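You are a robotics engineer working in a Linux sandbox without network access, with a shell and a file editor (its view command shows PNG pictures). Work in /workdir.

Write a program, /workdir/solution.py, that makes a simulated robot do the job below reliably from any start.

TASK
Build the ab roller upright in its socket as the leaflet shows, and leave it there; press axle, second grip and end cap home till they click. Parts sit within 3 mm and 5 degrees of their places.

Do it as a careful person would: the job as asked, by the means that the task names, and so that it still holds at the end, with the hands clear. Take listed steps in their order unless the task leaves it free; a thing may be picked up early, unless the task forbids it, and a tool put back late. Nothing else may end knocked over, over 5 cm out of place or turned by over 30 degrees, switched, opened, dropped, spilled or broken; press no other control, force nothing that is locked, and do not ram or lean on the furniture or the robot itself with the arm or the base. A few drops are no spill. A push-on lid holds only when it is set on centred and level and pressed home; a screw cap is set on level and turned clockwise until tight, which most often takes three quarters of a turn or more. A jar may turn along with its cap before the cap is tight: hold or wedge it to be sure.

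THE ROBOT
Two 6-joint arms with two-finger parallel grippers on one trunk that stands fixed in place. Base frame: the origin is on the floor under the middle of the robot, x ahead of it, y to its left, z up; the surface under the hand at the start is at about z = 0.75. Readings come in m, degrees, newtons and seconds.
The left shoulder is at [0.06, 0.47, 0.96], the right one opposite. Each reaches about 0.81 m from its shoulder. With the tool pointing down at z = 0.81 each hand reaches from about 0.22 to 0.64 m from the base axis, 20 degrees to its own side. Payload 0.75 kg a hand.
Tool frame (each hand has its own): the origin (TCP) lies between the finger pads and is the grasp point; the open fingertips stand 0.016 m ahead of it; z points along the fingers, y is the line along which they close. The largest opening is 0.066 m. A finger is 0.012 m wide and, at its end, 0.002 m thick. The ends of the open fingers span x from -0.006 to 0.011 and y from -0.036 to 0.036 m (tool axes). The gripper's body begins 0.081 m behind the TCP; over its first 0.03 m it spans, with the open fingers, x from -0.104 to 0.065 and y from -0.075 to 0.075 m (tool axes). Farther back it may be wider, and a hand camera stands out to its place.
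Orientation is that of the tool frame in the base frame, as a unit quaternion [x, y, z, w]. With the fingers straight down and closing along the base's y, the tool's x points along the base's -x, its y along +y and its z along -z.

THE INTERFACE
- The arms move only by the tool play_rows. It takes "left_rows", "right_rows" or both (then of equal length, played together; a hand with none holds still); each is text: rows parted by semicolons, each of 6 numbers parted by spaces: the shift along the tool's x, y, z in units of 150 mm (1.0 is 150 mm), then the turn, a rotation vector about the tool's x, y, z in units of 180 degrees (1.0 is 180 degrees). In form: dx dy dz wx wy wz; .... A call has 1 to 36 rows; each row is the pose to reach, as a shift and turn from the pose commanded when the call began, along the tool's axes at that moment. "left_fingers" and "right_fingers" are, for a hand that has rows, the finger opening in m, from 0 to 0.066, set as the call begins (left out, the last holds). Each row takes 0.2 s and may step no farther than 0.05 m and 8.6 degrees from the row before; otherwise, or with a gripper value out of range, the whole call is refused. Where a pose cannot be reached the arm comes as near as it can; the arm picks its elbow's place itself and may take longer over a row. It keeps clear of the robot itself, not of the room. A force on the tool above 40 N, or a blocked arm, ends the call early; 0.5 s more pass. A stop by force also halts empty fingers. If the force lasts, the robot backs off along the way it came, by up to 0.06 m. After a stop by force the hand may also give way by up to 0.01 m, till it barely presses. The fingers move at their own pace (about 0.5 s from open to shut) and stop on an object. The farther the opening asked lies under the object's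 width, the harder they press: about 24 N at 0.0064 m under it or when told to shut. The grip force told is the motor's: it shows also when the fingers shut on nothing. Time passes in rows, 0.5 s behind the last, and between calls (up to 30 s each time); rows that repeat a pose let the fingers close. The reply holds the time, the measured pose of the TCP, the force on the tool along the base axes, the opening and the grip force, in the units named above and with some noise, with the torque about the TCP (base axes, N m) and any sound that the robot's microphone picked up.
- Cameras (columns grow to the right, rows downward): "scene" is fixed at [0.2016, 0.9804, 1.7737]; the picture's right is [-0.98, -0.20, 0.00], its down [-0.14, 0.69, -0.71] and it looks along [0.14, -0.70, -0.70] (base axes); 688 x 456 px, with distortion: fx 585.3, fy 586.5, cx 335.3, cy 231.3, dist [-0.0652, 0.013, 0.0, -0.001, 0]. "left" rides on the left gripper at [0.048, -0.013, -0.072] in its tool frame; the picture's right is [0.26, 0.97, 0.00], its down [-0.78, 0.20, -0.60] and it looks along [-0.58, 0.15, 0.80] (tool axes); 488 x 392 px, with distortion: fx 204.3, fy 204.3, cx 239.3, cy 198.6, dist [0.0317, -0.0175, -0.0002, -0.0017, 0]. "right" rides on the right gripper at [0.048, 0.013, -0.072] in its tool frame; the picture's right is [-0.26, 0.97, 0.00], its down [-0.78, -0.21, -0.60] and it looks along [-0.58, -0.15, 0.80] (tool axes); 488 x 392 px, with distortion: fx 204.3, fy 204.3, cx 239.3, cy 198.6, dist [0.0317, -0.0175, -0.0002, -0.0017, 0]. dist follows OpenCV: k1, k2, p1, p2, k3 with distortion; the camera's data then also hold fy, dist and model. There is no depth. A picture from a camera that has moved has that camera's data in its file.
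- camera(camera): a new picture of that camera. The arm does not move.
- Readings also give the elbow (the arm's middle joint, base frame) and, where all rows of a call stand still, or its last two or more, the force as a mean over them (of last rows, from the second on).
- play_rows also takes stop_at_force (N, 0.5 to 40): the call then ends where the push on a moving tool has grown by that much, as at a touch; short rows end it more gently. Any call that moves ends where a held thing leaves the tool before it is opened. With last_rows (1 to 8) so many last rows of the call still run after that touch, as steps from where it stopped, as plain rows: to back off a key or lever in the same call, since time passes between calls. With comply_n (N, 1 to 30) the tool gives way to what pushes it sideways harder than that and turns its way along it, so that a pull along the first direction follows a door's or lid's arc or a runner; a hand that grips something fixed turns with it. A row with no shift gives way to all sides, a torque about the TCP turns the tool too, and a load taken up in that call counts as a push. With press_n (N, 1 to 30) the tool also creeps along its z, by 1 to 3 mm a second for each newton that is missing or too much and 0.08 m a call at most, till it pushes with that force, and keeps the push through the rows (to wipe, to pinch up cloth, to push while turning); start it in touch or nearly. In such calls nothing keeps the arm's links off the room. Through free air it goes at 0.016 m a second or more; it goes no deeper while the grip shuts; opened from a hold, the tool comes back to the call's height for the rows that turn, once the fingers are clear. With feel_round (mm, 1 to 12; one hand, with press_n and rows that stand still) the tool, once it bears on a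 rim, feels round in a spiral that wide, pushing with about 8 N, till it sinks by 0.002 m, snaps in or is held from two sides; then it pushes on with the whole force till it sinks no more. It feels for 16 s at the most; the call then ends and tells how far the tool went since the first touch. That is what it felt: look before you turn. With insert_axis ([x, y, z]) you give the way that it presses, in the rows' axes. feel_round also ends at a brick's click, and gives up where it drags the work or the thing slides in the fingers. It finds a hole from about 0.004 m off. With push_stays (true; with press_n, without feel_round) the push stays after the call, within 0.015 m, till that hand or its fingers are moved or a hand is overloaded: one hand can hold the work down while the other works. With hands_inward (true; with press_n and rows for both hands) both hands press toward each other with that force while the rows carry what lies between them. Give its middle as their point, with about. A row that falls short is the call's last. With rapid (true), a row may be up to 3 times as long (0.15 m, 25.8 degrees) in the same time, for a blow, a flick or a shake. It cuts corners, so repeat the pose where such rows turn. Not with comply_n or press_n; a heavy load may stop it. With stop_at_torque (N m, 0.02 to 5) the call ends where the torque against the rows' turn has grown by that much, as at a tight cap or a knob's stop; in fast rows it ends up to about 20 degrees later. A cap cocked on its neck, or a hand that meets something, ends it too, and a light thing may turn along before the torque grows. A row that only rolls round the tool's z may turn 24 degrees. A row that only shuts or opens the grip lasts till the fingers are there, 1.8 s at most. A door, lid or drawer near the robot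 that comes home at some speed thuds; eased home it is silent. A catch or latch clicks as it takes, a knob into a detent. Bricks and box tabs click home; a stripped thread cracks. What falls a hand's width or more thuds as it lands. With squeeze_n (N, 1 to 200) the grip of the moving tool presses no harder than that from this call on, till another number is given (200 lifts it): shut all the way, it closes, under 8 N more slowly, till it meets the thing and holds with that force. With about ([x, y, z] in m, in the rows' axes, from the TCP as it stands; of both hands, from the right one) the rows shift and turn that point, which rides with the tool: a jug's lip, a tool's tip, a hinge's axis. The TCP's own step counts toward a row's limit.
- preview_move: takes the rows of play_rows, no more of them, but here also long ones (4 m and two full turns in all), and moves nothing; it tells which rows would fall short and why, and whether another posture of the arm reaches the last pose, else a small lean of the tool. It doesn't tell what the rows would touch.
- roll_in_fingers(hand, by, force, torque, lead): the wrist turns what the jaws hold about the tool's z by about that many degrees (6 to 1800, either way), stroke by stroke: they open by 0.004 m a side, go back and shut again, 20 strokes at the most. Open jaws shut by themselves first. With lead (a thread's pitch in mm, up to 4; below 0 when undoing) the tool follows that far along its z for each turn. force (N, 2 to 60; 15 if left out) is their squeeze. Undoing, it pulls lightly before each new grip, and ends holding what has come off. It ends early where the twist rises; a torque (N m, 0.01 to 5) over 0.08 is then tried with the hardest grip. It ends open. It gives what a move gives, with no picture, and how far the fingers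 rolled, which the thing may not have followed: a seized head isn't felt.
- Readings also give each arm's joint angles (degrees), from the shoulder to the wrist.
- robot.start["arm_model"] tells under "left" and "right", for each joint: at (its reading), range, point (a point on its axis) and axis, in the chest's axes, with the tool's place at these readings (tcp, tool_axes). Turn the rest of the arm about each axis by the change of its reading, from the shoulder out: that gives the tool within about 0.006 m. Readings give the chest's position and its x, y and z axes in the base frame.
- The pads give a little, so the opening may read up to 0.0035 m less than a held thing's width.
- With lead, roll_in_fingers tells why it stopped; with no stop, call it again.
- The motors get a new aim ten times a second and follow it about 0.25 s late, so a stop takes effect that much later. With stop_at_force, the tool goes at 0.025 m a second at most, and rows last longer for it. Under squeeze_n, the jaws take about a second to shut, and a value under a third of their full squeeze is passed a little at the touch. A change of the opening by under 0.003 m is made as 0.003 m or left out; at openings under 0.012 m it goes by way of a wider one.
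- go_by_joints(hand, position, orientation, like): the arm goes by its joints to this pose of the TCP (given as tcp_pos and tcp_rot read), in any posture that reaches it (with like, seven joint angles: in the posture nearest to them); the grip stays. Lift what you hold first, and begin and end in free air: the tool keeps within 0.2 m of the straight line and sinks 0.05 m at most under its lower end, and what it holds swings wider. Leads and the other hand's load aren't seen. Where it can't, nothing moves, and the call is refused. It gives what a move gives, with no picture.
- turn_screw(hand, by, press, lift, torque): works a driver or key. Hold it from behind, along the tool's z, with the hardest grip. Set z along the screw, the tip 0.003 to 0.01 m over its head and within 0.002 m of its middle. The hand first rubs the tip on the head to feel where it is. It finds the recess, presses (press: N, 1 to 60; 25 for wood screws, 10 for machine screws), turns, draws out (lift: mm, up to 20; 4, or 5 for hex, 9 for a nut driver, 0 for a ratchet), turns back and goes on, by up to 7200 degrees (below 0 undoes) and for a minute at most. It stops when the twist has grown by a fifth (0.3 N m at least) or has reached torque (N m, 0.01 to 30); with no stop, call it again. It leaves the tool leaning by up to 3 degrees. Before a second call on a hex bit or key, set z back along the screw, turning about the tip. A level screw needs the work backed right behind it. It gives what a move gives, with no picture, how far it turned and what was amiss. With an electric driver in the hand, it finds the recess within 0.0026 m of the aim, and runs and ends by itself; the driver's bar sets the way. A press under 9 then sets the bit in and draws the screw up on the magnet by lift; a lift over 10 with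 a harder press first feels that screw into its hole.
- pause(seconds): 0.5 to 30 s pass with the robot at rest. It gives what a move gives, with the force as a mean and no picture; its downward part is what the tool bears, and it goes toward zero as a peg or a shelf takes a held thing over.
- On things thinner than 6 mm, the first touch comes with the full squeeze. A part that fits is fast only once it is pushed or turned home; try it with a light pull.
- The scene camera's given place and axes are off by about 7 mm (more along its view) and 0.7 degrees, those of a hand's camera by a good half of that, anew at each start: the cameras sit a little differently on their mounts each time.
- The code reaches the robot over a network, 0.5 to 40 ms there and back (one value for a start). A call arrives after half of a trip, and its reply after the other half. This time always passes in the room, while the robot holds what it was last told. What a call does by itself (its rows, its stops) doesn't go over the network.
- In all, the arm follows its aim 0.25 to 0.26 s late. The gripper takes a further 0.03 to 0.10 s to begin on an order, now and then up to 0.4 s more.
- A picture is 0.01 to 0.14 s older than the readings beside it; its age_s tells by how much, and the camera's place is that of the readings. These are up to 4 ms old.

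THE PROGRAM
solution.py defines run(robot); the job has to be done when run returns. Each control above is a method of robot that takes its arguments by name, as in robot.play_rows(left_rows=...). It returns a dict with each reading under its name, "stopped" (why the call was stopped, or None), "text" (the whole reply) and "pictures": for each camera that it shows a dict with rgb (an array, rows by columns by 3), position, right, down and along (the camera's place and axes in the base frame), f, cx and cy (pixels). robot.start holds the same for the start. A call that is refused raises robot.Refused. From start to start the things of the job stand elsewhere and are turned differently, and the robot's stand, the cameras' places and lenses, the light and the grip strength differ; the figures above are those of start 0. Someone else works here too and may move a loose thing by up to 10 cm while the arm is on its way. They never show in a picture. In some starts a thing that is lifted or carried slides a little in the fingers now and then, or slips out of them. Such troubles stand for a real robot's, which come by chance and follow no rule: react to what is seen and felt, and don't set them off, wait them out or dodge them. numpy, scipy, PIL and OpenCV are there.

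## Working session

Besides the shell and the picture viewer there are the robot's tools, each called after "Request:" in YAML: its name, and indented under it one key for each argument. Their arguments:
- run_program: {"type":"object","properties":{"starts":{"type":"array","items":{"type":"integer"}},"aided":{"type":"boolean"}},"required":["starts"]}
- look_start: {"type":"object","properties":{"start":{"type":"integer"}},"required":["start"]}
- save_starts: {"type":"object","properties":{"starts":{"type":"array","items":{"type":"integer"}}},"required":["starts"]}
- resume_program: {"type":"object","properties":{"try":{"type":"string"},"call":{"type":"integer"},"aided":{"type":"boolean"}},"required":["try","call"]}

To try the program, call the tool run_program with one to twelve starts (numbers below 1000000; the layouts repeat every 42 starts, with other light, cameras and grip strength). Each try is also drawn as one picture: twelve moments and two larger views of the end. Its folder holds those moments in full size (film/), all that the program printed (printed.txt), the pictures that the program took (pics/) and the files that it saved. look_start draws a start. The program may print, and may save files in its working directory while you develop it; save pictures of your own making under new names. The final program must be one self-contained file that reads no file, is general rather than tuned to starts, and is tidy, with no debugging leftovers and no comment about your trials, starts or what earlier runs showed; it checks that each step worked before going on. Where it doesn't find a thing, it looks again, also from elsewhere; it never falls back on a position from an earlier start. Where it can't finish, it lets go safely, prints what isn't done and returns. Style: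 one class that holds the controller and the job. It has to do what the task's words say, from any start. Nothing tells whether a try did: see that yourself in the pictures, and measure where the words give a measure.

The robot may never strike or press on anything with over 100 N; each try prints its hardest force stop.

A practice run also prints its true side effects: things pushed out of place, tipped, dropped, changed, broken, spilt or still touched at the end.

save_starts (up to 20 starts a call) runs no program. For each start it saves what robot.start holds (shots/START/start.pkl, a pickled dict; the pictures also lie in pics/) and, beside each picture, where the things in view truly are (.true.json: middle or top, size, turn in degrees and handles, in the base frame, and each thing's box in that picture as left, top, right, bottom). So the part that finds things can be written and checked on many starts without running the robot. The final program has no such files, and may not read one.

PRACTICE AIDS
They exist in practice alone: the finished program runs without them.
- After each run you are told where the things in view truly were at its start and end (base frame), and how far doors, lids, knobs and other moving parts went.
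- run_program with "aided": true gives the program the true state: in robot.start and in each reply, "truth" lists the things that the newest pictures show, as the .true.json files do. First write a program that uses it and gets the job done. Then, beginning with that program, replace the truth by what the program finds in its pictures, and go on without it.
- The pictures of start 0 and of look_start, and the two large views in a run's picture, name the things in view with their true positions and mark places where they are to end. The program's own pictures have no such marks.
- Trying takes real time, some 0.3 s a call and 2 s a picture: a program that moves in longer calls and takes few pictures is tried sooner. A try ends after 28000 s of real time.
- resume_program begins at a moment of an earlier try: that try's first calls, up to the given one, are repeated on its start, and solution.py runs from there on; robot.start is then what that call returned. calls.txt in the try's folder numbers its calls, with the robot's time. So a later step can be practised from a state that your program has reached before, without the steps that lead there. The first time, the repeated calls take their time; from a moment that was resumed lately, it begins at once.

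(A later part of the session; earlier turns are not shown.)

```bash
cd /workdir && ls && cat mk.sh && grep -n "ways\[0\]\[0\]" src/*.py && wc -l src/*.py
```

```text
an1.py
an2.py
an3.py
an4.py
an5.py
an6.py
an7.py
an8.py
ax.py
ax2.py
axb.py
axc.py
axd.py
axf.py
base.py
core.py
dev.py
dry.py
ed.py
ev.py
fake.py
final.py
g21.py
g21b.py
g21c.py
g28.py
hv.py
jl.py
kin.py
lay.py
lg.py
mb.py
mb.sh
mk.sh
mkres.py
mont.py
ms.py
mz.py
old
pf.py
pics
poses.pkl
replay.py
runs
shots
sm.py
so.py
so2.py
solution.py
src
st
st.py
start0
t1.py
t2.py
t3.py
t4.py
t5.py
tr.py
tw.py
und.py
v
vis0.py
vw.py
yw.py
zoom.py
#!/bin/bash
# ./mk.sh            -> final solution.py (self.note lines stripped); ./mk.sh dev.py [more] -> with dev hooks
cd /workdir
{ cat src/a_geom.py; echo; echo; cat src/b_vision.py; echo; echo; cat src/c_motion.py src/d_look.py src/e_*.py src/f_*.py 2>/dev/null; } | python -c "
import sys,re
s=re.sub(r'\n{4,}','\n\n\n',sys.stdin.read()).rstrip()+'\n'
open('core.py','w').write(s)
s=s.replace('    def note(self, *_):\n        pass\n\n','')
open('final.py','w').write(re.sub(r'(?m)^ *self\.note\(.*\n','',s))"
if [ $# -gt 0 ]; then cat core.py "$@" > solution.py; else cp final.py solution.py; fi
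python -c "import ast;ast.parse(open('/workdir/solution.py').read());ast.parse(open('/workdir/final.py').read())" && wc -l final.py
src/e_job.py:90:                if plan.cost + cost + 2 * ways[0][0] + 2 > least:
src/e_job.py:314:        detour = plan.cost > ways[0][0] + 5 and self.detour(part, ways, obstacles, plan.cost)
  431 src/a_geom.py
  389 src/b_vision.py
  174 src/c_motion.py
  241 src/d_look.py
  453 src/e_job.py
    4 src/f_run.py
 1692 total
```

```bash
cd /workdir && cat src/e_job.py
```

```text
    # ------------------------------------------------------------ planning

    def rate(self, arm, tools, opening, obstacles):
        """The cost of each of several ways, given as tool poses (ways, stations); infinite where it can't be taken."""
        postures = inverse(arm, tools)
        cost = strain(postures).max(1) + 0.5 * np.abs(np.diff(postures, axis=1)).sum(1).max(-1) ** 2
        cost[cost > 7] = np.inf
        good = np.flatnonzero(np.isfinite(cost))
        if len(good):
            room = self.clearance(arm, postures[good].reshape(-1, 6), opening, obstacles).reshape(len(good), -1).min(1)
            cost[good] += np.where(room > 0, 4 * ramp(room, 0.016, 0) ** 2 + 3 * ramp(room, 0.002, 0), np.inf)
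        return cost

    def lift(self, part):
        """How far a part has to be raised to be free."""
        return self.stack.length + HEADROOM - self.steps[0][1] if part is self.threaded else HOVER

    def pick_pose(self, arm, part, hold, obstacles):
        """The best tool pose for taking a part with a given hold, and its cost."""
        angles = np.arange(0, 360, 90 if part.kind == "wheel" else 10) * DEG
        if part.kind in LYING:
            angles = heading(-part.pose[2, :3]) + np.arange(-54, 55, 2) * DEG
        tools = part.pose @ turn(Z, angles) @ hold
        lean = tools[:, 2, 1]
        tools = tools @ shift(np.outer(0.005 * lean, Y))  # the lower finger hugs the part, to stay off the table
        cost = self.rate(arm, from_overhead(tools, self.lift(part)), gape(part), obstacles) + 6 * lean ** 2
        return tools[cost.argmin()], cost.min()

    def place_angle(self, arm, hold, opening, high, low, obstacles, spoked=False):
        """The best turn about the stack for lowering a hold from one height to another, and its cost."""
        turns = np.arange(0, 360, 5)
        angles = heading(self.board[:3, 0]) + turns * DEG
        tools = self.stack.pose @ turn(Z, angles)[:, None] @ shift(np.outer(np.linspace(high, low, 4), Z)) @ hold
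        tools = np.concatenate([tools, tools[:, -1:] @ shift(-Z * RETREAT)], 1)
        cost = self.rate(arm, tools, opening, obstacles)
        cost += 2 * spoked * (turns % 90 > 0)  # the leaflet shows the spokes as a diagonal cross
        return angles[cost.argmin()], cost.min()

    def fitting_angle(self, arm, part, hold, seat):
        """The same for fitting a part. Only the long parts have to be held all the way down."""
        stack = stack_before(seat, self.stack.pose)
        obstacles = without(self.parts, part) + [stack] if part.kind in LYING else []
        return self.place_angle(arm, hold, gape(part), stack.length + HEADROOM, seat, obstacles, part.kind == "wheel")

    def fitting_holds(self, part, seat):
        """The hands and holds with which a part can be fitted, cheapest first: (cost, arm, hold)."""
        ways = [(cost + self.fitting_angle(arm, part, hold, seat)[1], arm, hold)
                for arm, (hold, cost) in product(self.arms, holds(part.kind))]
        return sorted([way for way in ways if way[0] < np.inf], key=lambda way: way[0])

    def plan(self, part, ways, obstacles):
        """Of the given hands and holds, the best for taking a part from where it lies."""
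        best = Record(cost=np.inf)
        for cost, arm, hold in ways:
            if cost < best.cost:
                tool, picking = self.pick_pose(arm, part, hold, obstacles)
                if cost + picking < best.cost:
                    best = Record(cost=cost + picking, arm=arm, tool=tool)
        return best

    def any_plan(self, part, obstacles, arms=None):
        """The best way to take a part, whether or not it could be fitted from that hold."""
        ways = [(cost, arm, hold) for hold, cost in holds(part.kind) for arm in arms or self.arms]
        return self.plan(part, ways, obstacles)

    def resting_places(self, part, arm, tool, nearest):
        """Free poses, at least so far from the socket, where a hand could lay a part down; cheapest first."""
        spots = apply(self.board, lattice(np.arange(-0.135, 0.11, 0.015), np.arange(-0.36, 0.361, 0.015), [0]))
        inset = self.inset(spots)
        room = np.min([part_distance(other, spots + Z * 0.01) for other in without(self.parts, part)]
                      + [box_distance(box, spots + Z * 0.01) for box in self.boxes], 0) - extent(part)
        away = np.linalg.norm(spots - self.board[:3, 3], axis=1)
        keep = (inset > min(extent(part) + 0.008, 0.045)) & (room > 0.012) & (away > nearest)
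        angles = np.arange(0, 360, 20) * DEG
        poses = (shift(spots[keep])[:, None] @ turn(Z, angles) @ resting_pose(part, tool)).reshape(-1, 4, 4)
        cost = 2 * ramp(room, 0.06, 0.012) + 10 * np.abs(away - 0.19) + ramp(inset, 0.07, 0.02)
        drawn = self.random.permutation(len(poses))[:1200]
        poses, cost = poses[drawn], np.repeat(cost[keep], len(angles))[drawn]
        tools = poses @ np.linalg.inv(part.pose) @ tool
        cost += self.rate(arm, from_overhead(tools), gape(part), without(self.parts, part))
        return [(cost[k], poses[k]) for k in np.argsort(cost) if cost[k] < np.inf]

    def detour(self, part, ways, obstacles, direct):
        """A way to move a part to where it is easier to take than the direct cost says, or None."""
        best, least = None, np.inf
        for arm in self.arms:
            plan = self.any_plan(part, without(self.parts, part), [arm])
            places = self.resting_places(part, arm, plan.tool, 0.1) if plan.cost < np.inf else []
            for cost, pose in places[:20] + places[20:220:5]:
                if plan.cost + cost + 2 * ways[0][0] + 2 > least:
                    break
                onward = self.plan(new_part(part.kind, pose), ways, obstacles).cost
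                if onward < direct - 2 and plan.cost + cost + 2 * onward < least:
                    best, least = Record(**vars(plan), goal=pose), plan.cost + cost + 2 * onward
        self.note("detour", part, direct, least, best and (best.arm.name, round(best.cost, 1), local(self.board, best.goal[:3, 3])))
        return best

    # ------------------------------------------------------------ handling

    def pick(self, part, plan):
        """Take a part and lift it."""
        arm, hold = plan.arm, np.linalg.inv(part.pose) @ plan.tool
        self.note("pick", part, arm, plan.cost, np.arccos(-hold[2, 2]) / DEG, inverse(arm, plan.tool) / DEG)
        self.travel(arm, inverse(arm, raised(plan.tool, self.lift(part))))
        for height in (HOVER, HOVER / 2):
            self.slide(arm, raised(part.pose @ hold, height))
            view = self.shoot(arm)
            score = self.refit(part, [view], rough=height == HOVER and part.kind != "axle")
            self.note("show", [view], [part])
            self.note("hover", part, score, (plan.tool, part.pose @ hold))
            if score < CONVINCING or pose_gap(part.pose @ hold, plan.tool) > 0.012:
                raise RuntimeError(f"the {part.kind} is not where it was")
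        self.set_fingers(arm, gape(part))
        self.slide(arm, raised(part.pose @ hold, 0.002), 0.005)
        self.settle(arm, part.pose @ hold, 1.3 * MM)
        self.set_fingers(arm, 0)
        self.note("shut", arm.opening, (part.pose @ hold, tool_pose(arm)))
        if not has_hold(arm, part):
            raise RuntimeError(f"the fingers missed the {part.kind}")
        arm.load, arm.grasp = part, np.linalg.inv(hold)
        arm.grasp[1, 3] = 0
        self.slide(arm, raised(part.pose @ hold, self.lift(part)), 0.006)

    def let_go(self, arm, away):
        """Open the fingers and draw them back to a pose."""
        part, arm.load = arm.load, None
        self.set_fingers(arm, gape(part))
        self.slide(arm, away, 0.008)
        self.set_fingers(arm, WIDE_OPEN)

    def lay_down(self, arm, pose):
        tool = pose @ np.linalg.inv(arm.grasp)
        self.travel(arm, inverse(arm, shift(Z * HOVER) @ tool))
        self.slide(arm, shift(Z * 0.002) @ tool, 0.006)
        self.settle(arm, tool, 2 * MM, 2)
        self.let_go(arm, shift(Z * HOVER) @ tool)

    def watch(self, arm, high, low, postures, crosswise=False):
        """Bring a hand to where it sees a stretch of the stack from the side, clear of the other arm's postures.

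        It looks along the line on which the other's fingers close, or else across its own present line of sight.
        """
        other = self.other(arm)
        target = apply(self.stack.pose, Z * (0.7 * high + 0.3 * low))
        facing = (4 * unit(np.cross(Z, target - (tool_pose(arm) @ mount(arm))[:3, 3])) if crosswise
                  else 2 * forward(other, postures[0])[:3, 1])
        options, sights = self.vantages(arm, target, 0.15, 0.33, (0, 40), 12000)
        cameras, eyes, sights = forward(arm, options) @ mount(arm), target - sights, unit(sights)
        sight = apply(self.stack.pose, lattice([-0.02, 0.02], [-0.02, 0.02], np.linspace(low - 0.06, high + 0.04, 8)))
        shown = sample(arm.window, pixel(arm.lens, apply(np.linalg.inv(cameras), sight))).mean(1)
        centres, radii = arm_balls(other, postures, WIDE_OPEN)
        passage = np.min([(cdist(target + u * (eyes - target), centres[0]) - radii).min(1) for u in (0.3, 0.5, 0.7)], 0)
        cost = (0.5 * strain(options) + 0.1 * effort(options - arm.q) + 12 * np.linalg.norm(eyes - target, axis=1)
                - np.abs(sights @ facing) + 2 * np.abs(sights[:, 2] + 0.35) - 3 * shown + 3 * ramp(passage, 0.02, 0))
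        centres, radii = centres.reshape(-1, 3), np.tile(radii, len(postures))
        for k in np.argsort(cost):
            (own,), sizes = arm_balls(arm, options[k], WIDE_OPEN)
            if (cdist(own, centres) - radii - sizes[:, None]).min() > 0.04:
                self.note("watch", sights[k], np.linalg.norm(eyes[k] - target), float(shown[k]), float(sights[k] @ unit(facing)))
                return self.travel(arm, options[k])
        raise RuntimeError("there is no place to watch from")

    def pictures(self, arms):
        """A picture from each of these hands, each free to shift a little in a fit."""
        return [loosen(self.shoot(arm), 4 * VIEW_DOUBT) for arm in arms]

    def measure(self, arm, earlier=()):
        """Find the held part in the fingers, and return the stack's pose as this arm reckons it."""
        part, stack, views, tool = arm.load, self.stack, self.pictures(self.arms) + list(earlier), tool_pose(arm)
        own = views[arm is self.arms[1]]
        reckoned = own.pose
        adjust(views, [stack, self.socket], self.parts, [loosen(stack, LEANING)] + views, (8, 5))
        expected = own.pose @ np.linalg.inv(reckoned) @ part.pose
        steps, fits = np.repeat([MM, MM / extent(part)], 3), []
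        part.carrier = own
        for wide in (False, True):
            part.pose = expected
            if wide:
                search(views, part, self.parts, tool[:3, :3], np.r_[0.012, 0, 0.012, 0, 16 * DEG, 0], 2 * steps)
            search(views, part, self.parts, tool[:3, :3], steps * [2, 1, 2, 0, 2, 0], 0.5 * steps)
            fits.append((agreement(views, part, self.parts)[0] - 0.03 * wide, part.pose))
        part.pose = max(fits, key=lambda fit: fit[0])[1]
        loosen(part, np.r_[2 * MM, 0.7 * MM, 2 * MM, 1.5 * DEG, 3 * DEG, 1.5 * DEG], tool[:3, :3])
        adjust(views, [part, stack, self.socket], self.parts, [part, stack] + views, (4, 3, 2, 2))
        part.carrier = None
        correction = reckoned @ np.linalg.inv(own.pose)
        self.note("show", views, [part, stack])
        self.note("measure", (stack.pose, part.pose), "slid", (arm.grasp, np.linalg.inv(tool) @ correction @ part.pose), stack.pose[:2, 2] / DEG, np.array([agreement([v], p, self.parts)[0] for p in (part, stack) for v in (own, *without(views, own))]), "%.2f" % (fits[1][0] - fits[0][0]))
        if min(agreement(views, thing, self.parts)[0] for thing in (part, stack)) < 0.4:
            raise RuntimeError(f"the {part.kind} cannot be made out over the stack")
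        arm.grasp = np.linalg.inv(tool) @ correction @ part.pose
        part.pose = tool @ arm.grasp
        return correction @ stack.pose

    def went_on(self, arm):
        """Whether the held part has entered the top of the stack."""
        grasp = arm.grasp
        offset = local(self.measure(arm), arm.load.pose[:3, 3])
        arm.grasp = grasp
        return offset[2] < self.stack.length - 0.0035 and np.hypot(*offset[:2]) < 0.004

    def press(self, arm, pose, axis, most=36):
        """Push down the stack's axis toward a tool pose, ever harder, until it clicks or the fingers slide."""
        trim = np.zeros(6)
        for force in range(3, most + 1, 3):
            height = axis @ (tool_pose(arm) - pose)[:3, 3]
            goal = inverse(arm, shift(axis * height) @ pose)
            if self.clicked or height < -0.005 or pose_gap(tool_pose(arm), forward(arm, goal)) > 0.007:
                break
            sag, _ = sag_and_play(arm, goal)
            speeds = jacobian(arm, goal)
            trim += 0.5 * (goal - joints(arm))
            push = speeds[:3].T @ (-force * axis) / JOINT_STIFFNESS
            self.play(arm, [goal - joint_offsets(arm) + sag + push + trim] * 3)
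            self.note("press", force, (pose, tool_pose(arm)), arm.force, self.clicked)
        self.play(arm, np.linspace(arm.command, arm.q + sag_and_play(arm, arm.q)[0], 5)[1:])

    def thread(self, arm, seat):
        """Line the held part up over the stack, lower it to its seat and let go."""
        part, top, base = arm.load, self.stack.length, self.stack.pose
        angle, cost = self.fitting_angle(arm, part, np.linalg.inv(arm.grasp), seat)
        if cost == np.inf:
            raise RuntimeError(f"the {part.kind} sits badly in the fingers")

        def at(height):
            return base @ shift(np.multiply.outer(height, Z)) @ turn(Z, angle) @ np.linalg.inv(arm.grasp)

        self.travel(arm, inverse(arm, at(top + HEADROOM)))
        self.note("over", cost, arm.q / DEG)
        watcher, postures = self.other(arm), inverse(arm, at(np.linspace(top + HEADROOM, seat, 4)))
        self.watch(watcher, top, seat, postures)
        base = self.measure(arm)
        for _ in range(4):
            self.slide(arm, at(top + 0.008), 0.005)
            earlier = self.pictures([watcher])
            self.watch(watcher, top, seat, postures, crosswise=True)
            before, base = at(top), self.measure(arm, earlier)
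            if pose_gap(before, at(top)) < 0.005:
                self.settle(arm, at(top + 0.003))
                self.slide(arm, at(top - 0.008), 0.003)
                self.settle(arm, at(top - 0.008), 2.5 * MM, 2)
                if self.went_on(arm):
                    break
        else:
            raise RuntimeError(f"the {part.kind} did not go on")
        self.threaded = part
        heights = np.arange(seat, top, 0.002)
        room = self.clearance(arm, inverse(arm, at(heights)), gape(part), [self.stack])
        lowest = max([seat + 0.002, *(heights[room < 0.001] + 0.002)])
        for height in np.linspace(top - 0.008, lowest, int((top - lowest) / 0.04) + 2)[1:]:
            self.slide(arm, at(height), 0.005)
            self.settle(arm, at(height), 2 * MM, 2)
            self.note("lower", height, (at(height), tool_pose(arm)), arm.force)
        if part.kind in PRESSED:
            self.press(arm, at(seat), base[:3, 2])
        self.let_go(arm, tool_pose(arm) @ shift(-Z * RETREAT))

    def seat_gap(self, part, seat):
        """How far above its seat a part sits on the stack, or None if it is not there."""
        views, stack = self.pictures(self.arms), self.stack
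        part.pose = stack.pose @ shift(Z * seat)
        adjust(views, [stack, self.socket], self.parts, [loosen(stack, LEANING)] + views, (6, 4, 2))
        for height in np.arange(seat, stack.length + 0.01, 0.03):
            part.pose = stack.pose @ shift(Z * height)
            search(views, part, self.parts, stack.pose[:3, :3], np.r_[0, 0, 0.02, 0, 0, 0], np.full(6, 0.5 * MM))
            score = self.refit(part, views)
            self.note("show", views, [part, stack])
            self.note("seated", (stack.pose @ shift(Z * seat), part.pose), score, stack.pose[:2, 2] / DEG)
            if score > CONVINCING - 0.15 * self.clicked:
                return local(stack.pose, part.pose[:3, 3])[2] - seat
        return None

    def push_home(self, part, seat):
        """Press on a part's top with the flat of the shut fingers; on a ring, with a tip each side of the axle."""
        tilt, spot, opening, force = ((FLAT_TILT, FINGER_FLAT, 0, 36) if part.kind in PRESSED
                                      else (45 * DEG, FINGER_EDGE[1], 0.023, 9))
        hold = shift(Z * part.length) @ turn(Y, np.pi - tilt) @ shift(-spot)
        height = local(self.stack.pose, part.pose[:3, 3])[2]
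        self.park_both()
        (angle, cost), arm = min(((self.place_angle(arm, hold, opening, height + HEADROOM, seat, []), arm)
                                  for arm in self.arms), key=lambda option: option[0][1])
        if cost == np.inf:
            raise RuntimeError(f"the top of the {part.kind} is out of reach")
        above, touching, home = (self.stack.pose @ shift(Z * h) @ turn(Z, angle) @ hold
                                 for h in (height + HEADROOM, height + 0.003, seat))
        self.note("push", arm, cost, inverse(arm, home) / DEG)
        self.set_fingers(arm, opening)
        self.travel(arm, inverse(arm, above @ shift(-Z * RETREAT)))
        self.slide(arm, above, 0.008)
        self.watch(self.other(arm), seat + part.length, seat, inverse(arm, np.array([above, home])))
        self.slide(arm, touching, 0.005)
        self.settle(arm, touching)
        self.press(arm, home, self.stack.pose[:3, 2], force)
        self.slide(arm, shift(Z * 0.012) @ touching, 0.005)
        self.slide(arm, tool_pose(arm) @ shift(-Z * RETREAT))
        self.set_fingers(arm, WIDE_OPEN)

    # ------------------------------------------------------------ the job

    def loose(self, kind):
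        """The listed parts of a kind, nearest to the socket first."""
        return sorted([part for part in self.parts if part.kind == kind],
                      key=lambda part: part_distance(self.socket, middle(part)))

    def prepare(self, part, seat):
        """A plan for taking a part when its turn has come. Returns None after moving it to a better place."""
        if part.kind in LYING and not part.ends_known:
            self.tell_ends(part)
        ways = self.fitting_holds(part, seat)
        if not ways:
            raise RuntimeError("the socket is out of reach")
        obstacles = without(self.parts, part) + [stack_before(seat, self.stack.pose)]
        plan = self.plan(part, ways, obstacles)
        detour = plan.cost > ways[0][0] + 5 and self.detour(part, ways, obstacles, plan.cost)
        if not detour:
            return plan
        self.pick(part, detour)
        self.lay_down(detour.arm, detour.goal)
        return None

    def fetch(self, seat):
        """Put the next part on the stack. Before the first wheel, move what would be hard to get at under it."""
        self.park_both()
        for name, height in self.steps[::-1] if self.steps[0] == FIRST_WHEEL else self.steps[:1]:
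            if not self.loose(name):
                raise RuntimeError(f"the {name} is not in sight")
            part = self.loose(name)[0]
            plan = self.prepare(part, height)
            if plan is None:
                return
        if plan.cost == np.inf:
            self.make_room(part)
        else:
            self.pick(part, plan)
            self.thread(plan.arm, seat)

    def clear_away(self, part):
        """Take a part that is in the way, and lay it down where there is room."""
        plan = self.any_plan(part, without(self.parts, part))
        if plan.cost == np.inf:
            raise RuntimeError(f"the {part.kind} is in the way and cannot be got at")
        self.pick(part, plan)
        self.threaded = None
        self.clear_hands()

    def make_room(self, part):
        """Open a way to a part: move the one that blocks it, or begin to take off the wheels above it."""
        fitted = STEPS[:-len(self.steps)]
        wheels_come_off = FIRST_WHEEL in fitted and fitted[-1][0] not in PRESSED
        blockers = [other for other in without(self.parts, part, self.socket, self.stack)
                    if self.any_plan(part, without(self.parts, part, other)).cost < np.inf]
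        if blockers:
            self.clear_away(min(blockers, key=lambda other: part_distance(other, middle(part))))
        elif wheels_come_off and self.any_plan(part, [self.socket]).cost < np.inf:
            self.unstacking = True
        else:
            raise RuntimeError(f"the {part.kind} cannot be got at")

    def unstack(self):
        """Take the top part off the axle again."""
        self.park_both()
        kind, seat = STEPS[-len(self.steps) - 1]
        part, rest = new_part(kind, self.stack.pose @ shift(Z * seat)), stack_before(seat, self.stack.pose)
        self.parts, self.stack, self.threaded = without(self.parts, self.stack) + [rest, part], rest, part
        self.steps.insert(0, (kind, seat))
        self.unstacking = self.steps[0] != FIRST_WHEEL
        arm = self.nearer_arm(part)
        self.refit(part, [self.look_down_on(arm, apply(rest.pose, Z * rest.length), 0.12)], rough=True)
        self.park(arm)
        self.clear_away(part)

    def finish(self, part, seat):
        """See that the part on the stack is home, and push it there if it is not."""
        for pushes in range(3):
            if pushes:
                self.push_home(part, seat)
            gap = self.seat_gap(part, seat)
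            if gap is None:
                raise RuntimeError(f"the {part.kind} is not on the stack")
            if self.clicked if part.kind in PRESSED else gap < 0.0025:
                add_to(self.stack, *self.steps.pop(0))
                self.parts, self.threaded, self.clicked = without(self.parts, part), None, False
                self.in_doubt = self.steps[:1] == [FIRST_WHEEL]
                return
        raise RuntimeError(f"the {part.kind} is not home")

    def withdraw(self, arm):
        """Draw a hand back from its work. It keeps only a part that it holds well and that is not on the stack."""
        if arm.load is self.threaded or arm.load and not has_hold(arm, arm.load):
            arm.load = None
        if not arm.load and arm.opening < 0.06:
            self.set_fingers(arm, min(WIDE_OPEN, max(0.03, arm.opening + 0.012)))
        tool = tool_pose(arm)
        if tool[2, 3] < BOARD_Z + HOVER:
            self.slide(arm, raised(tool, BOARD_Z + HOVER + 0.02 - tool[2, 3]), 0.008)
        elif self.stack and np.hypot(*local(self.stack.pose, tool[:3, 3])[:2]) < 0.03:
            self.slide(arm, shift(Z * 0.02) @ tool if arm.load else tool @ shift(-Z * RETREAT), 0.005)
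        if not arm.load:
            self.set_fingers(arm, WIDE_OPEN)

    def clear_hands(self):
        """After a mishap, lay down what is still held and get both hands out of the way."""
        for arm in sorted(self.arms, key=lambda arm: not arm.load):
            self.withdraw(arm)
        for arm in sorted(self.arms, key=lambda arm: bool(arm.load)):
            if arm.load:
                places = self.resting_places(arm.load, arm, tool_pose(arm), 0.1)
                if not places:
                    raise RuntimeError(f"there is no place to lay the {arm.load.kind} down")
                self.lay_down(arm, places[0][1])
            self.park(arm)
            self.anchor(arm)

    def advance(self):
        """Do the next thing that the job needs."""
        _, seat = self.steps[0]
        if not self.surveyed:
            self.survey()
        elif self.in_doubt:
            self.look_around()
        elif self.threaded:
            self.finish(self.threaded, seat)
        elif self.unstacking:
            self.unstack()
        else:
            self.fetch(seat)

    def attempt(self, action):
        """Whether an action went without a mishap."""
        try:
            action()
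        except (RuntimeError, self.robot.Refused) as mishap:
            print(f"Mishap: {mishap}.")
            self.note("trouble", mishap)
            return False
        return True

    def build(self):
        for arm in self.arms:
            self.anchor(arm)
        mishaps = 0
        for _ in range(MOST_ACTIONS):
            if self.steps and mishaps < MOST_MISHAPS and not self.attempt(self.advance):
                mishaps, self.in_doubt = mishaps + 1, True
                if not any(self.attempt(self.clear_hands) for _ in range(4)):
                    break
        self.attempt(self.park_both)
        if self.steps:
            print("Not done. Still to be fitted:", ", ".join(kind for kind, _ in self.steps))
        elif self.stack.pose[2, 2] < np.cos(3 * DEG):
            print("Not done. The roller is built, but leans in its socket.")
        else:
            print("The roller is built and stands in its socket.")
```

```bash
cd /workdir && cat src/a_geom.py
```

```text
"""Build the twin-wheel ab roller upright in its socket.

The hand cameras first survey the board. The parts have known shapes, so the same
pictures also calibrate each arm's joint offsets and camera mount. Every part is then
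picked by the hand that suits it best and lined up over the stack while the other hand
watches from the side. Lengths are in metres, angles in radians, poses are 4 x 4 matrices.
"""
from itertools import product
from types import SimpleNamespace as Record

import cv2
import numpy as np
from scipy.spatial.distance import cdist
from scipy.spatial.transform import Rotation

MM = 0.001
DEG = np.pi / 180
X, Y, Z = np.eye(3)

# ---------------------------------------------------------------- the robot

SIDES = {"left": 1, "right": -1}
SHOULDER = np.array([0.06, 0.47, 0.96])
STAND = [(0.105, -0.2, -0.05), (0.065, -0.05, 0.18)]  # an arm's foot, as drums (radius, low, high) about the shoulder
BONE = 0.05  # the radius of the upper arm and the forearm
UPPER_ARM, FOREARM, HAND, CROOK = 0.30583, 0.30009, 0.19976, 11.207 * DEG
JOINT_LOW = np.array([-110, -70, 27, -168, 13, -168]) * DEG
JOINT_HIGH = np.array([110, 69.7, 160, 168, 102, 168]) * DEG
# How far a joint rests off its command under gravity, and to either side of that by friction:
# a fixed amount, and an amount for each metre of leverage that the hand's weight has on the joint.
JOINT_SAG = np.array([[0, 0.2, -0.2, 0, 0, 0], [0, -2.4, -0.8, -2.3, -1.4, 0]]) * DEG
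JOINT_PLAY = np.array([[0.13, 0, 0.2, 0.15, 0.18, 0.05], [0, 1.45, 0.4, 0, 0, 0]]) * DEG
JOINT_STIFFNESS = np.array([43, 265, 227, 78, 37, 10.0])  # N m / rad
WIDE_OPEN = 0.066
PARKING = np.array([0.25, 0.55, 1.05])
# How far off things may be: an arm's joint readings and camera mount, and a single picture beyond that.
ARM_DOUBT = np.r_[np.array([0.6, 0.6, 0.6, 3, 3, 3]) * DEG, [1 * MM] * 3, [0.3 * DEG] * 3]
VIEW_DOUBT = np.repeat([0.25 * MM, 0.06 * DEG], 3)

# Tool-frame geometry in mm. For a finger, y counts outward from its pad.
FINGER_EDGE = np.array([(13.03, 11.8, -6.01), (8.67, 0.36, 17.56), (-1.18, -0.05, 16.56),
                        (-20.74, 5.31, -38.14)]) * MM - Z * MM
FINGER_HULL = np.array([(-4, -1.5, 18), (10, -1.5, 18), (-4, 3, 18), (10, 3, 18), (-31, 1, -62),
                        (20, 0, -62), (22, 32, -34), (23, 38, -50), (25, 32, -70), (-22, 36, -36)]) * MM
FINGER_BALLS = np.array([(7.5, 1, 15, 1.5), (-1.5, 1, 15, 1.5), (6, 4, 6, 4), (-1, 4, 6, 4), (4, 7, -6, 8),
                         (-3, 7, -6, 8), (0, 11, -22, 14), (-2, 17, -40, 20), (-4, 19, -60, 25)]) * MM
FINGER_FLAT, FLAT_TILT = np.array([12.5, 0, -5]) * MM, 79.5 * DEG  # a spot on their flat side; the tilt that levels it
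BODY_BALLS = np.array([(0, -56, -98, 32), (0, -20, -102, 30), (0, 20, -102, 30), (0, 56, -98, 32),
                       (0, 0, -140, 42), (0, 0, -190, 45), (-45, 0, -118, 26), (-85, 0, -118, 36),
                       (56, 0, -82, 26)]) * MM

# ---------------------------------------------------------------- the kit

TABLE_Z, BOARD_Z = 0.750, 0.762
NOTHING, DARK, STEEL, WOOD, ORANGE, YELLOW, RED = range(7)

# Every part is turned about its z axis: a list of (material, closed profile of (r, z) in mm).
SHAPES = {
    "socket": [(WOOD, [(18.8, 0), (31.9, 0), (31.9, 33.8), (18.8, 33.8)])],
    "stack": [(DARK, [(0, 0), (17.1, 0), (17.1, 96), (17.4, 100), (0, 100)])],
    "axle": [(STEEL, [(0, 0), (4.7, 0), (6, 1.3), (6, 45), (8, 45), (8, 184.5), (5.7, 187), (0, 187)])],
    "guard": [(DARK, [(9.8, 0), (26.1, 0), (27, 0.9), (27, 11.1), (26.1, 12), (9.8, 12), (8.3, 10.5), (8.3, 1.5)])],
    "wheel": [(ORANGE, [(8.5, 0), (19, 0), (19, 28), (8.5, 28)]),
              (ORANGE, [(55, 0.7), (65.8, 0.7), (65.8, 27.3), (55, 27.3)]),
              (DARK, [(65.8, 0.7), (71.7, 0), (75.2, 4.6), (75.2, 23.4), (71.7, 28), (65.8, 27.3)])],
    "spacer": [(YELLOW, [(9.8, 0), (15.5, 0), (15.5, 16), (9.8, 16), (8.3, 14.5), (8.3, 1.5)])],
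    "grip": [(DARK, [(0, 0), (17.1, 0), (17.1, 86), (14, 86), (14, 95), (12.5, 97), (0, 97)])],
    "cap": [(RED, [(0, 0), (17.1, 0), (17.1, 12.1), (15.2, 14), (0, 14)])],
}
SHAPES["filled socket"] = SHAPES["socket"] + SHAPES["stack"]
LYING = ("axle", "grip")
# The leaflet's steps: the part and the height of its lower end above the board.
STEPS = [("axle", 0.0558), ("guard", 0.100), ("wheel", 0.112), ("spacer", 0.140),
         ("wheel", 0.156), ("guard", 0.184), ("grip", 0.1975), ("cap", 0.2838)]
PRESSED = ("axle", "grip", "cap")
FIRST_WHEEL = STEPS[2]
MOST_ACTIONS, MOST_MISHAPS = 70, 12
# How a part may be held: its width (mm), spots (mm) given as a height on its axis and the tool's x and z there,
# and tilts of the tool against the part's axis (degrees). Earlier spots and tilts are preferred.
HOLDS = {"axle": (16, [(110, 0, 4), (125, 0, 4), (110, 3, 11), (150, 3, 11), (70, 3, 11)],
                  (70, 60, 80, 50, 90, 100, 115, 130)),
         "guard": (54, [(9, 3, 11), (9, 3, 15)], (35, 40, 30, 25, 45, 20, 5, -10, 49, 52)),
         "wheel": (38, [(24, 3, 10)], (40, 35, 45, 30, 50, 25, 20, 5)),
         "spacer": (31, [(11, 3, 11), (12, 3, 15)], (30, 35, 40, 20, 45, 10, -5, 49, 52)),
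         "grip": (34, [(55, 0, 5), (45, 0, 5), (68, 0, 5), (50, 3, 11), (72, 3, 13), (25, 3, 13), (55, 3, 14)],
                  (70, 60, 80, 50, 90, 100, 110, 120, 40, 130, 140)),
         "cap": (34.6, [(9, 3, 11), (10, 3, 15)], (30, 35, 40, 20, 45, 10, -5, 49, 52))}
HOVER, HEADROOM, RETREAT = 0.06, 0.028, 0.06  # above a loose part, above the stack, and back from it
# The board and what is fixed to it, in its own frame: origin at the socket, x away from the robot.
BOARD_MIDDLE, BOARD_HALF = np.array([-0.02, 0, -0.006]), np.array([0.13, 0.37, 0.006])
FIXTURES = [((0.065, -0.14, 0.011), (0.008, 0.008, 0.012)), ((-0.112, 0.035, 0.011), (0.017, 0.006, 0.012)),
            ((-0.112, -0.06, 0.011), (0.017, 0.006, 0.012))]
TABLE_FRONT = -0.175
CRADLE = np.array([-0.111, 0.005, 0.018])
LEAFLET_HALF, LEAFLET_SLOPE = np.array([0.141, 0.21, 0.05]), 70 * DEG

# How far a fit may move a part that lies flat: along and about the base's axes.
RESTING = np.array([0.03, 0.03, 0.05 * MM, 0.02 * DEG, 0.02 * DEG, 0])
LEANING = np.array([MM, MM, 0.05 * MM, DEG, DEG, 0])  # the same for the stack, which is loose in its socket
# How a part looks from above: its material, the height of that, and the radii (mm) of it and of its surroundings.
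LOOKS = {"filled socket": (WOOD, 0.792, (21, 30), (46, 60)), "wheel": (ORANGE, 0.789, (56, 64), (69, 78)),
         "guard": (DARK, 0.771, (12, 26), (34, 42)), "spacer": (YELLOW, 0.775, (8, 15), (26, 34)),
         "cap": (RED, 0.772, (0, 16), (28, 38))}

CONVINCING = 0.45  # the share of its outline that has to show for a part to count as seen
CELL = 0.002
GRID = np.stack(np.meshgrid(np.arange(0.14, 0.84, CELL), np.arange(-0.7, 0.7, CELL), indexing="ij"), -1)


# ---------------------------------------------------------------- geometry

def unit(v):
    return v / np.maximum(np.linalg.norm(v, axis=-1, keepdims=True), 1e-12)


def shift(offset):
    offset = np.asarray(offset, float)
    pose = np.tile(np.eye(4), offset.shape[:-1] + (1, 1))
    pose[..., :3, 3] = offset
    return pose


def turn(axis, angle):
    """Pose(s) turned about a coordinate axis."""
    angle = np.asarray(angle, float)
    i, j = (np.argmax(axis) + 1) % 3, (np.argmax(axis) + 2) % 3
    pose = np.tile(np.eye(4), angle.shape + (1, 1))
    pose[..., i, i] = pose[..., j, j] = np.cos(angle)
    pose[..., j, i] = np.sin(angle)
    pose[..., i, j] = -np.sin(angle)
    return pose


def pose_of(position, axes):
    pose = shift(position)
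    pose[..., :3, :3] = axes
    return pose


def twist(motion, pivot):
    """The pose change for a shift and a rotation vector about a pivot."""
    return pose_of(pivot + motion[:3], Rotation.from_rotvec(motion[3:]).as_matrix()) @ shift(-pivot)


def apply(pose, points):
    return points @ np.swapaxes(pose[..., :3, :3], -1, -2) + (
        pose[:3, 3] if pose.ndim == 2 else pose[..., None, :3, 3])


def local(pose, points):
    return (points - pose[:3, 3]) @ pose[:3, :3]


def lattice(*axes):
    return np.stack(np.meshgrid(*axes, indexing="ij"), -1).reshape(-1, len(axes))


def ramp(value, zero, one):
    return np.clip((value - zero) / (one - zero), 0, 1)


def heading(v):
    return np.arctan2(v[..., 1], v[..., 0])


def motion_between(start, end):
    """The shift and the rotation vector that lead from one pose to another."""
    return np.r_[end[:3, 3] - start[:3, 3], Rotation.from_matrix(end[:3, :3] @ start[:3, :3].T).as_rotvec()]


def pose_gap(start, end):
    """How far apart two poses are, with a degree counting as about a millimetre."""
    return np.linalg.norm(motion_between(start, end) * np.repeat([1, 0.05], 3))


def line(start, end, stride):
    """Poses along the straight way, without the first."""
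    count = int(pose_gap(start, end) / stride) + 1
    return np.array([twist(motion_between(start, end) * (k + 1) / count, start[:3, 3]) @ start for k in range(count)])


def raised(tool, height):
    """Tool pose(s) moved upward, as steeply as can be without a finger passing over what lies between them."""
    closing = tool[..., :3, 1]
    return shift(height * unit(Z - closing * closing[..., 2:])) @ tool


def from_overhead(tools, start=HOVER):
    """For each tool pose, stations on the way down to it."""
    return np.stack([raised(tools, height) for height in (start, 0.025, 0)], 1)


def without(things, *unwanted):
    return [thing for thing in things if not any(thing is other for other in unwanted)]


# ---------------------------------------------------------------- kinematics

def links(arm, q):
    """Frames at the shoulder, the elbow, the wrist and the tool."""
    base = shift(arm.shoulder) @ turn(Z, q[..., 0])
    elbow = base @ turn(Y, q[..., 1] + CROOK) @ shift(UPPER_ARM * Z) @ turn(Y, q[..., 2] - CROOK)
    wrist = elbow @ shift(FOREARM * Z) @ turn(Z, q[..., 3]) @ turn(Y, q[..., 4])
    return base, elbow, wrist, wrist @ shift(HAND * Z) @ turn(Z, q[..., 5])


def forward(arm, q):
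    return links(arm, q)[3]


def inverse(arm, tool):
    """Joint angles for tool poses, with the elbow up and the wrist bent forward."""
    wrist = tool[..., :3, 3] - HAND * tool[..., :3, 2] - arm.shoulder
    cosine = ((wrist ** 2).sum(-1) - UPPER_ARM ** 2 - FOREARM ** 2) / (2 * UPPER_ARM * FOREARM)
    bend = np.arccos(np.clip(cosine, -1, 1))
    lean = (np.arctan2(np.hypot(wrist[..., 0], wrist[..., 1]), wrist[..., 2])
            - np.arctan2(FOREARM * np.sin(bend), UPPER_ARM + FOREARM * np.cos(bend)))
    m = turn(Y, -lean - bend) @ turn(Z, -heading(wrist)) @ tool
    return np.stack([heading(wrist), lean - CROOK, bend + CROOK, heading(m[..., 2]),
                     np.arccos(np.clip(m[..., 2, 2], -1, 1)), np.arctan2(m[..., 2, 1], -m[..., 2, 0])], -1)


def jacobian(arm, q):
    base, elbow, wrist, tool = links(arm, q)
    joints = [(base, 2), (base, 1), (elbow, 1), (elbow, 2), (wrist, 1), (wrist, 2)]
    return np.array([np.r_[np.cross(f[:3, k], tool[:3, 3] - f[:3, 3]), f[:3, k]] for f, k in joints]).T


def sag_and_play(arm, q):
    leverage = -jacobian(arm, q)[2]
    return JOINT_SAG[0] + JOINT_SAG[1] * leverage, JOINT_PLAY[0] + JOINT_PLAY[1] * np.abs(leverage)


def joint_signs(arm):
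    """The left arm's readings are mirrored."""
    return np.where([1, 0, 0, 1, 0, 1], -arm.side, 1)


def joint_offsets(arm):
    return (arm.moved * ARM_DOUBT)[:6]


def joints(arm):
    """The true joint angles, as far as the arm is calibrated."""
    return arm.q + joint_offsets(arm)


def tool_pose(arm):
    return forward(arm, joints(arm))


def mount(arm):
    """The camera's pose in the tool frame."""
    return twist((arm.moved * ARM_DOUBT)[6:], arm.stated_mount[:3, 3]) @ shift(arm.camera_offset) @ arm.stated_mount


def spaced(arm, start, end, stride, eased=False):
    """Postures between two others, without the first, that move the tool by at most a stride each."""
    tools = forward(arm, np.linspace(start, end, 9))
    turns = Rotation.from_matrix(np.swapaxes(tools[:-1, :3, :3], 1, 2) @ tools[1:, :3, :3]).magnitude()
    length = 8 * max(np.linalg.norm(np.diff(tools[:, :3, 3], axis=0), axis=1).max(), 0.33 * turns.max(),
                     0.03 * np.abs(end - start).max())
    paces = np.ones(int(length / stride) + 1)
    if eased:
        paces = np.convolve(paces, np.ones(3))
    return start + np.outer(np.cumsum(paces) / paces.sum(), end - start)


def effort(change):
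    return np.linalg.norm(change * [1, 1, 1, 0.4, 0.5, 0.2], axis=-1)


def within_limits(q, leeway=0.0):
    return ((q > JOINT_LOW - leeway) & (q < JOINT_HIGH + leeway)).all(-1)


def strain(q):
    """How awkward postures are: 0 when easy, infinite when out of reach."""
    cost = (ramp(q[..., 1], 68 * DEG, 70 * DEG) + 2 * ramp(q[..., 2], 55 * DEG, 27 * DEG) ** 2
            + 2 * ramp(q[..., 4], 30 * DEG, 13 * DEG) ** 2
            + ramp(np.abs(q[..., [3, 5]]).max(-1), 145 * DEG, 168 * DEG) + 0.1 * np.abs(q[..., [3, 5]]).sum(-1))
    return np.where(within_limits(q), cost, np.inf)


def arm_balls(arm, q, opening):
    """Balls that cover the arm: centres (postures, balls, 3) and radii. The fingers come first."""
    base, elbow, wrist, tool = links(arm, np.atleast_2d(q))
    finger = FINGER_BALLS + [0, opening / 2, 0, 0]
    hand = np.vstack([finger, finger * [1, -1, 1, 1], BODY_BALLS])
    u = np.linspace(0.1, 1, 5)[:, None]
    bones = [a[:, None, :3, 3] * (1 - u) + b[:, None, :3, 3] * u for a, b in ((wrist, elbow), (base, elbow))]
    return np.concatenate([apply(tool, hand[:, :3])] + bones, 1), np.r_[hand[:, 3], np.full(10, BONE)]


# ---------------------------------------------------------------- parts

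PLATFORM = shift([-0.315, 0, 0.333]), np.array([0.5, 1, 0.5])


def segments(kind, height=0.0):
    """A part's profile as rows of r0, z0, r1, z1, material."""
    return np.array([[*(np.array(profile[k - 1] + profile[k]) * MM + [0, height, 0, height]), material]
                     for material, profile in SHAPES[kind] for k in range(len(profile))])


def new_part(kind, pose):
    profile = segments(kind)
    radius, length = profile[:, :2].max(0)
    return Record(kind=kind, pose=pose, profile=profile, radius=radius, length=length,
                  drums=[(radius, 0.0, length)], pivot=Z * length / 2, carrier=None, ends_known=False)


def add_to(stack, kind, height):
    profile = segments(kind, height)
    radius, top = profile[:, :2].max(0)
    stack.profile, stack.drums = np.vstack([stack.profile, profile]), stack.drums + [(radius, height, top)]
    stack.radius, stack.length = stack.profile[:, :2].max(0)


def stack_before(seat, pose):
    """The stack as it is just before the part with this seat goes on."""
    stack = new_part("stack", pose)
    stack.pivot = np.zeros(3)
    for kind, height in STEPS:
        if height < seat:
            add_to(stack, kind, height)
    return stack


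def holds(kind):
    """Tool poses in a part's frame, up to a turn about its axis, each with a cost."""
    _, spots, tilts = HOLDS[kind]
    return [(shift(Z * height * MM) @ turn(Y, np.pi - tilt * DEG) @ turn(Z, roll) @ shift([-x * MM, 0, -z * MM]),
             0.2 * i + 0.1 * k if kind in LYING else 3 * i + 0.4 * k)
            for i, (height, x, z) in enumerate(spots) for k, tilt in enumerate(tilts)
            for roll in ((0, np.pi) if kind in LYING else (0,))]


def width(part):
    return HOLDS[part.kind][0] * MM


def has_hold(arm, part):
    return -0.005 < arm.opening - width(part) < 0.003


def gape(part):
    """How wide the fingers open around a part."""
    return min(WIDE_OPEN, width(part) + (0.011 if part.kind == "grip" else 0.014))


def resting_pose(part, tool):
    """How a held part would rest on a level surface, centred over the origin. A long one has the tool above it."""
    axis = part.pose[:3, 2]
    level, height = (unit(axis * [1, 1, 0] + 1e-6 * X), part.radius) if part.kind in LYING else (Z, part.length / 2)
    axes = Rotation.align_vectors([level], [axis])[0].as_matrix() @ part.pose[:3, :3]
    roll = heading(-axes[2]) - heading(tool[:3, 2] @ part.pose[:3, :3]) if part.kind in LYING else 0
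    return pose_of(Z * height, axes) @ turn(Z, roll) @ shift(-Z * part.length / 2)


def extent(part):
    return max(part.radius, part.length / 2)


def middle(part):
    return apply(part.pose, Z * part.length / 2)


def lies_flat(part):
    return abs(part.pose[2, 3] - BOARD_Z) < 0.004 and part.pose[2, 2] > np.cos(4 * DEG)


def part_balls(part):
    """Balls that roughly fill a part, in its own frame: centres and one radius."""
    radius = min(part.radius, part.length / 2)
    u = np.linspace(0, 1, 16)
    out = part.radius - radius
    return np.c_[out * np.cos(2 * np.pi * u), out * np.sin(2 * np.pi * u),
                 radius + u * (part.length - 2 * radius)], radius


def outside(excess):
    """Signed distance from how far a point lies beyond each pair of faces."""
    return np.linalg.norm(np.maximum(excess, 0), axis=-1) + np.minimum(excess.max(-1), 0)


def part_distance(part, points):
    p = local(part.pose, points)
    r, z = np.hypot(p[..., 0], p[..., 1]), p[..., 2]
    return np.min([outside(np.stack([r - radius, np.maximum(low - z, z - high)], -1))
                   for radius, low, high in part.drums], 0)


def box_distance(box, points):
    pose, half = box
    return outside(np.abs(local(pose, points)) - half)


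def ray_hits(part, eye, rays):
    """Depth and material where rays from the eye first meet a part."""
    o, rays = local(part.pose, eye), rays @ part.pose[:3, :3]
    depth, material = np.full(len(rays), np.inf), np.zeros(len(rays), int)
    away = o - Z * part.length / 2
    near = away @ away - (rays @ away) ** 2 < part.radius ** 2 + part.length ** 2 / 4
    if near.any():
        dx, dy, dz = rays[near].T[..., None]
        r0, z0, r1, z1, stuff = part.profile.T
        flat = np.abs(z1 - z0) < 1e-9
        slope = (r1 - r0) / np.where(flat, 1, z1 - z0)
        girth = r0 + slope * (o[2] - z0)
        a = dx ** 2 + dy ** 2 - (slope * dz) ** 2
        b = o[0] * dx + o[1] * dy - girth * slope * dz
        with np.errstate(all="ignore"):
            root = np.sqrt(b * b - a * (o[0] ** 2 + o[1] ** 2 - girth ** 2))
            t = (z0 - o[2]) / dz
            r = np.hypot(o[0] + t * dx, o[1] + t * dy)
            hits = np.where(flat & (t > 0) & ((r - r0) * (r - r1) <= 0), t, np.inf)
            for t in ((-b - root) / a, (-b + root) / a):
                z = o[2] + t * dz
                hits = np.minimum(hits, np.where(~flat & (t > 0) & ((z - z0) * (z - z1) <= 0), t, np.inf))
        depth[near] = hits.min(1)
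        material[near] = np.where(np.isfinite(depth[near]), stuff[hits.argmin(1)], NOTHING)
    return depth, material


def cast(parts, eye, rays):
    depth, material = np.array([ray_hits(part, eye, rays) for part in parts]).transpose(1, 0, 2)
    first = depth.argmin(0), np.arange(len(rays))
    return depth[first], material[first].astype(int)
```

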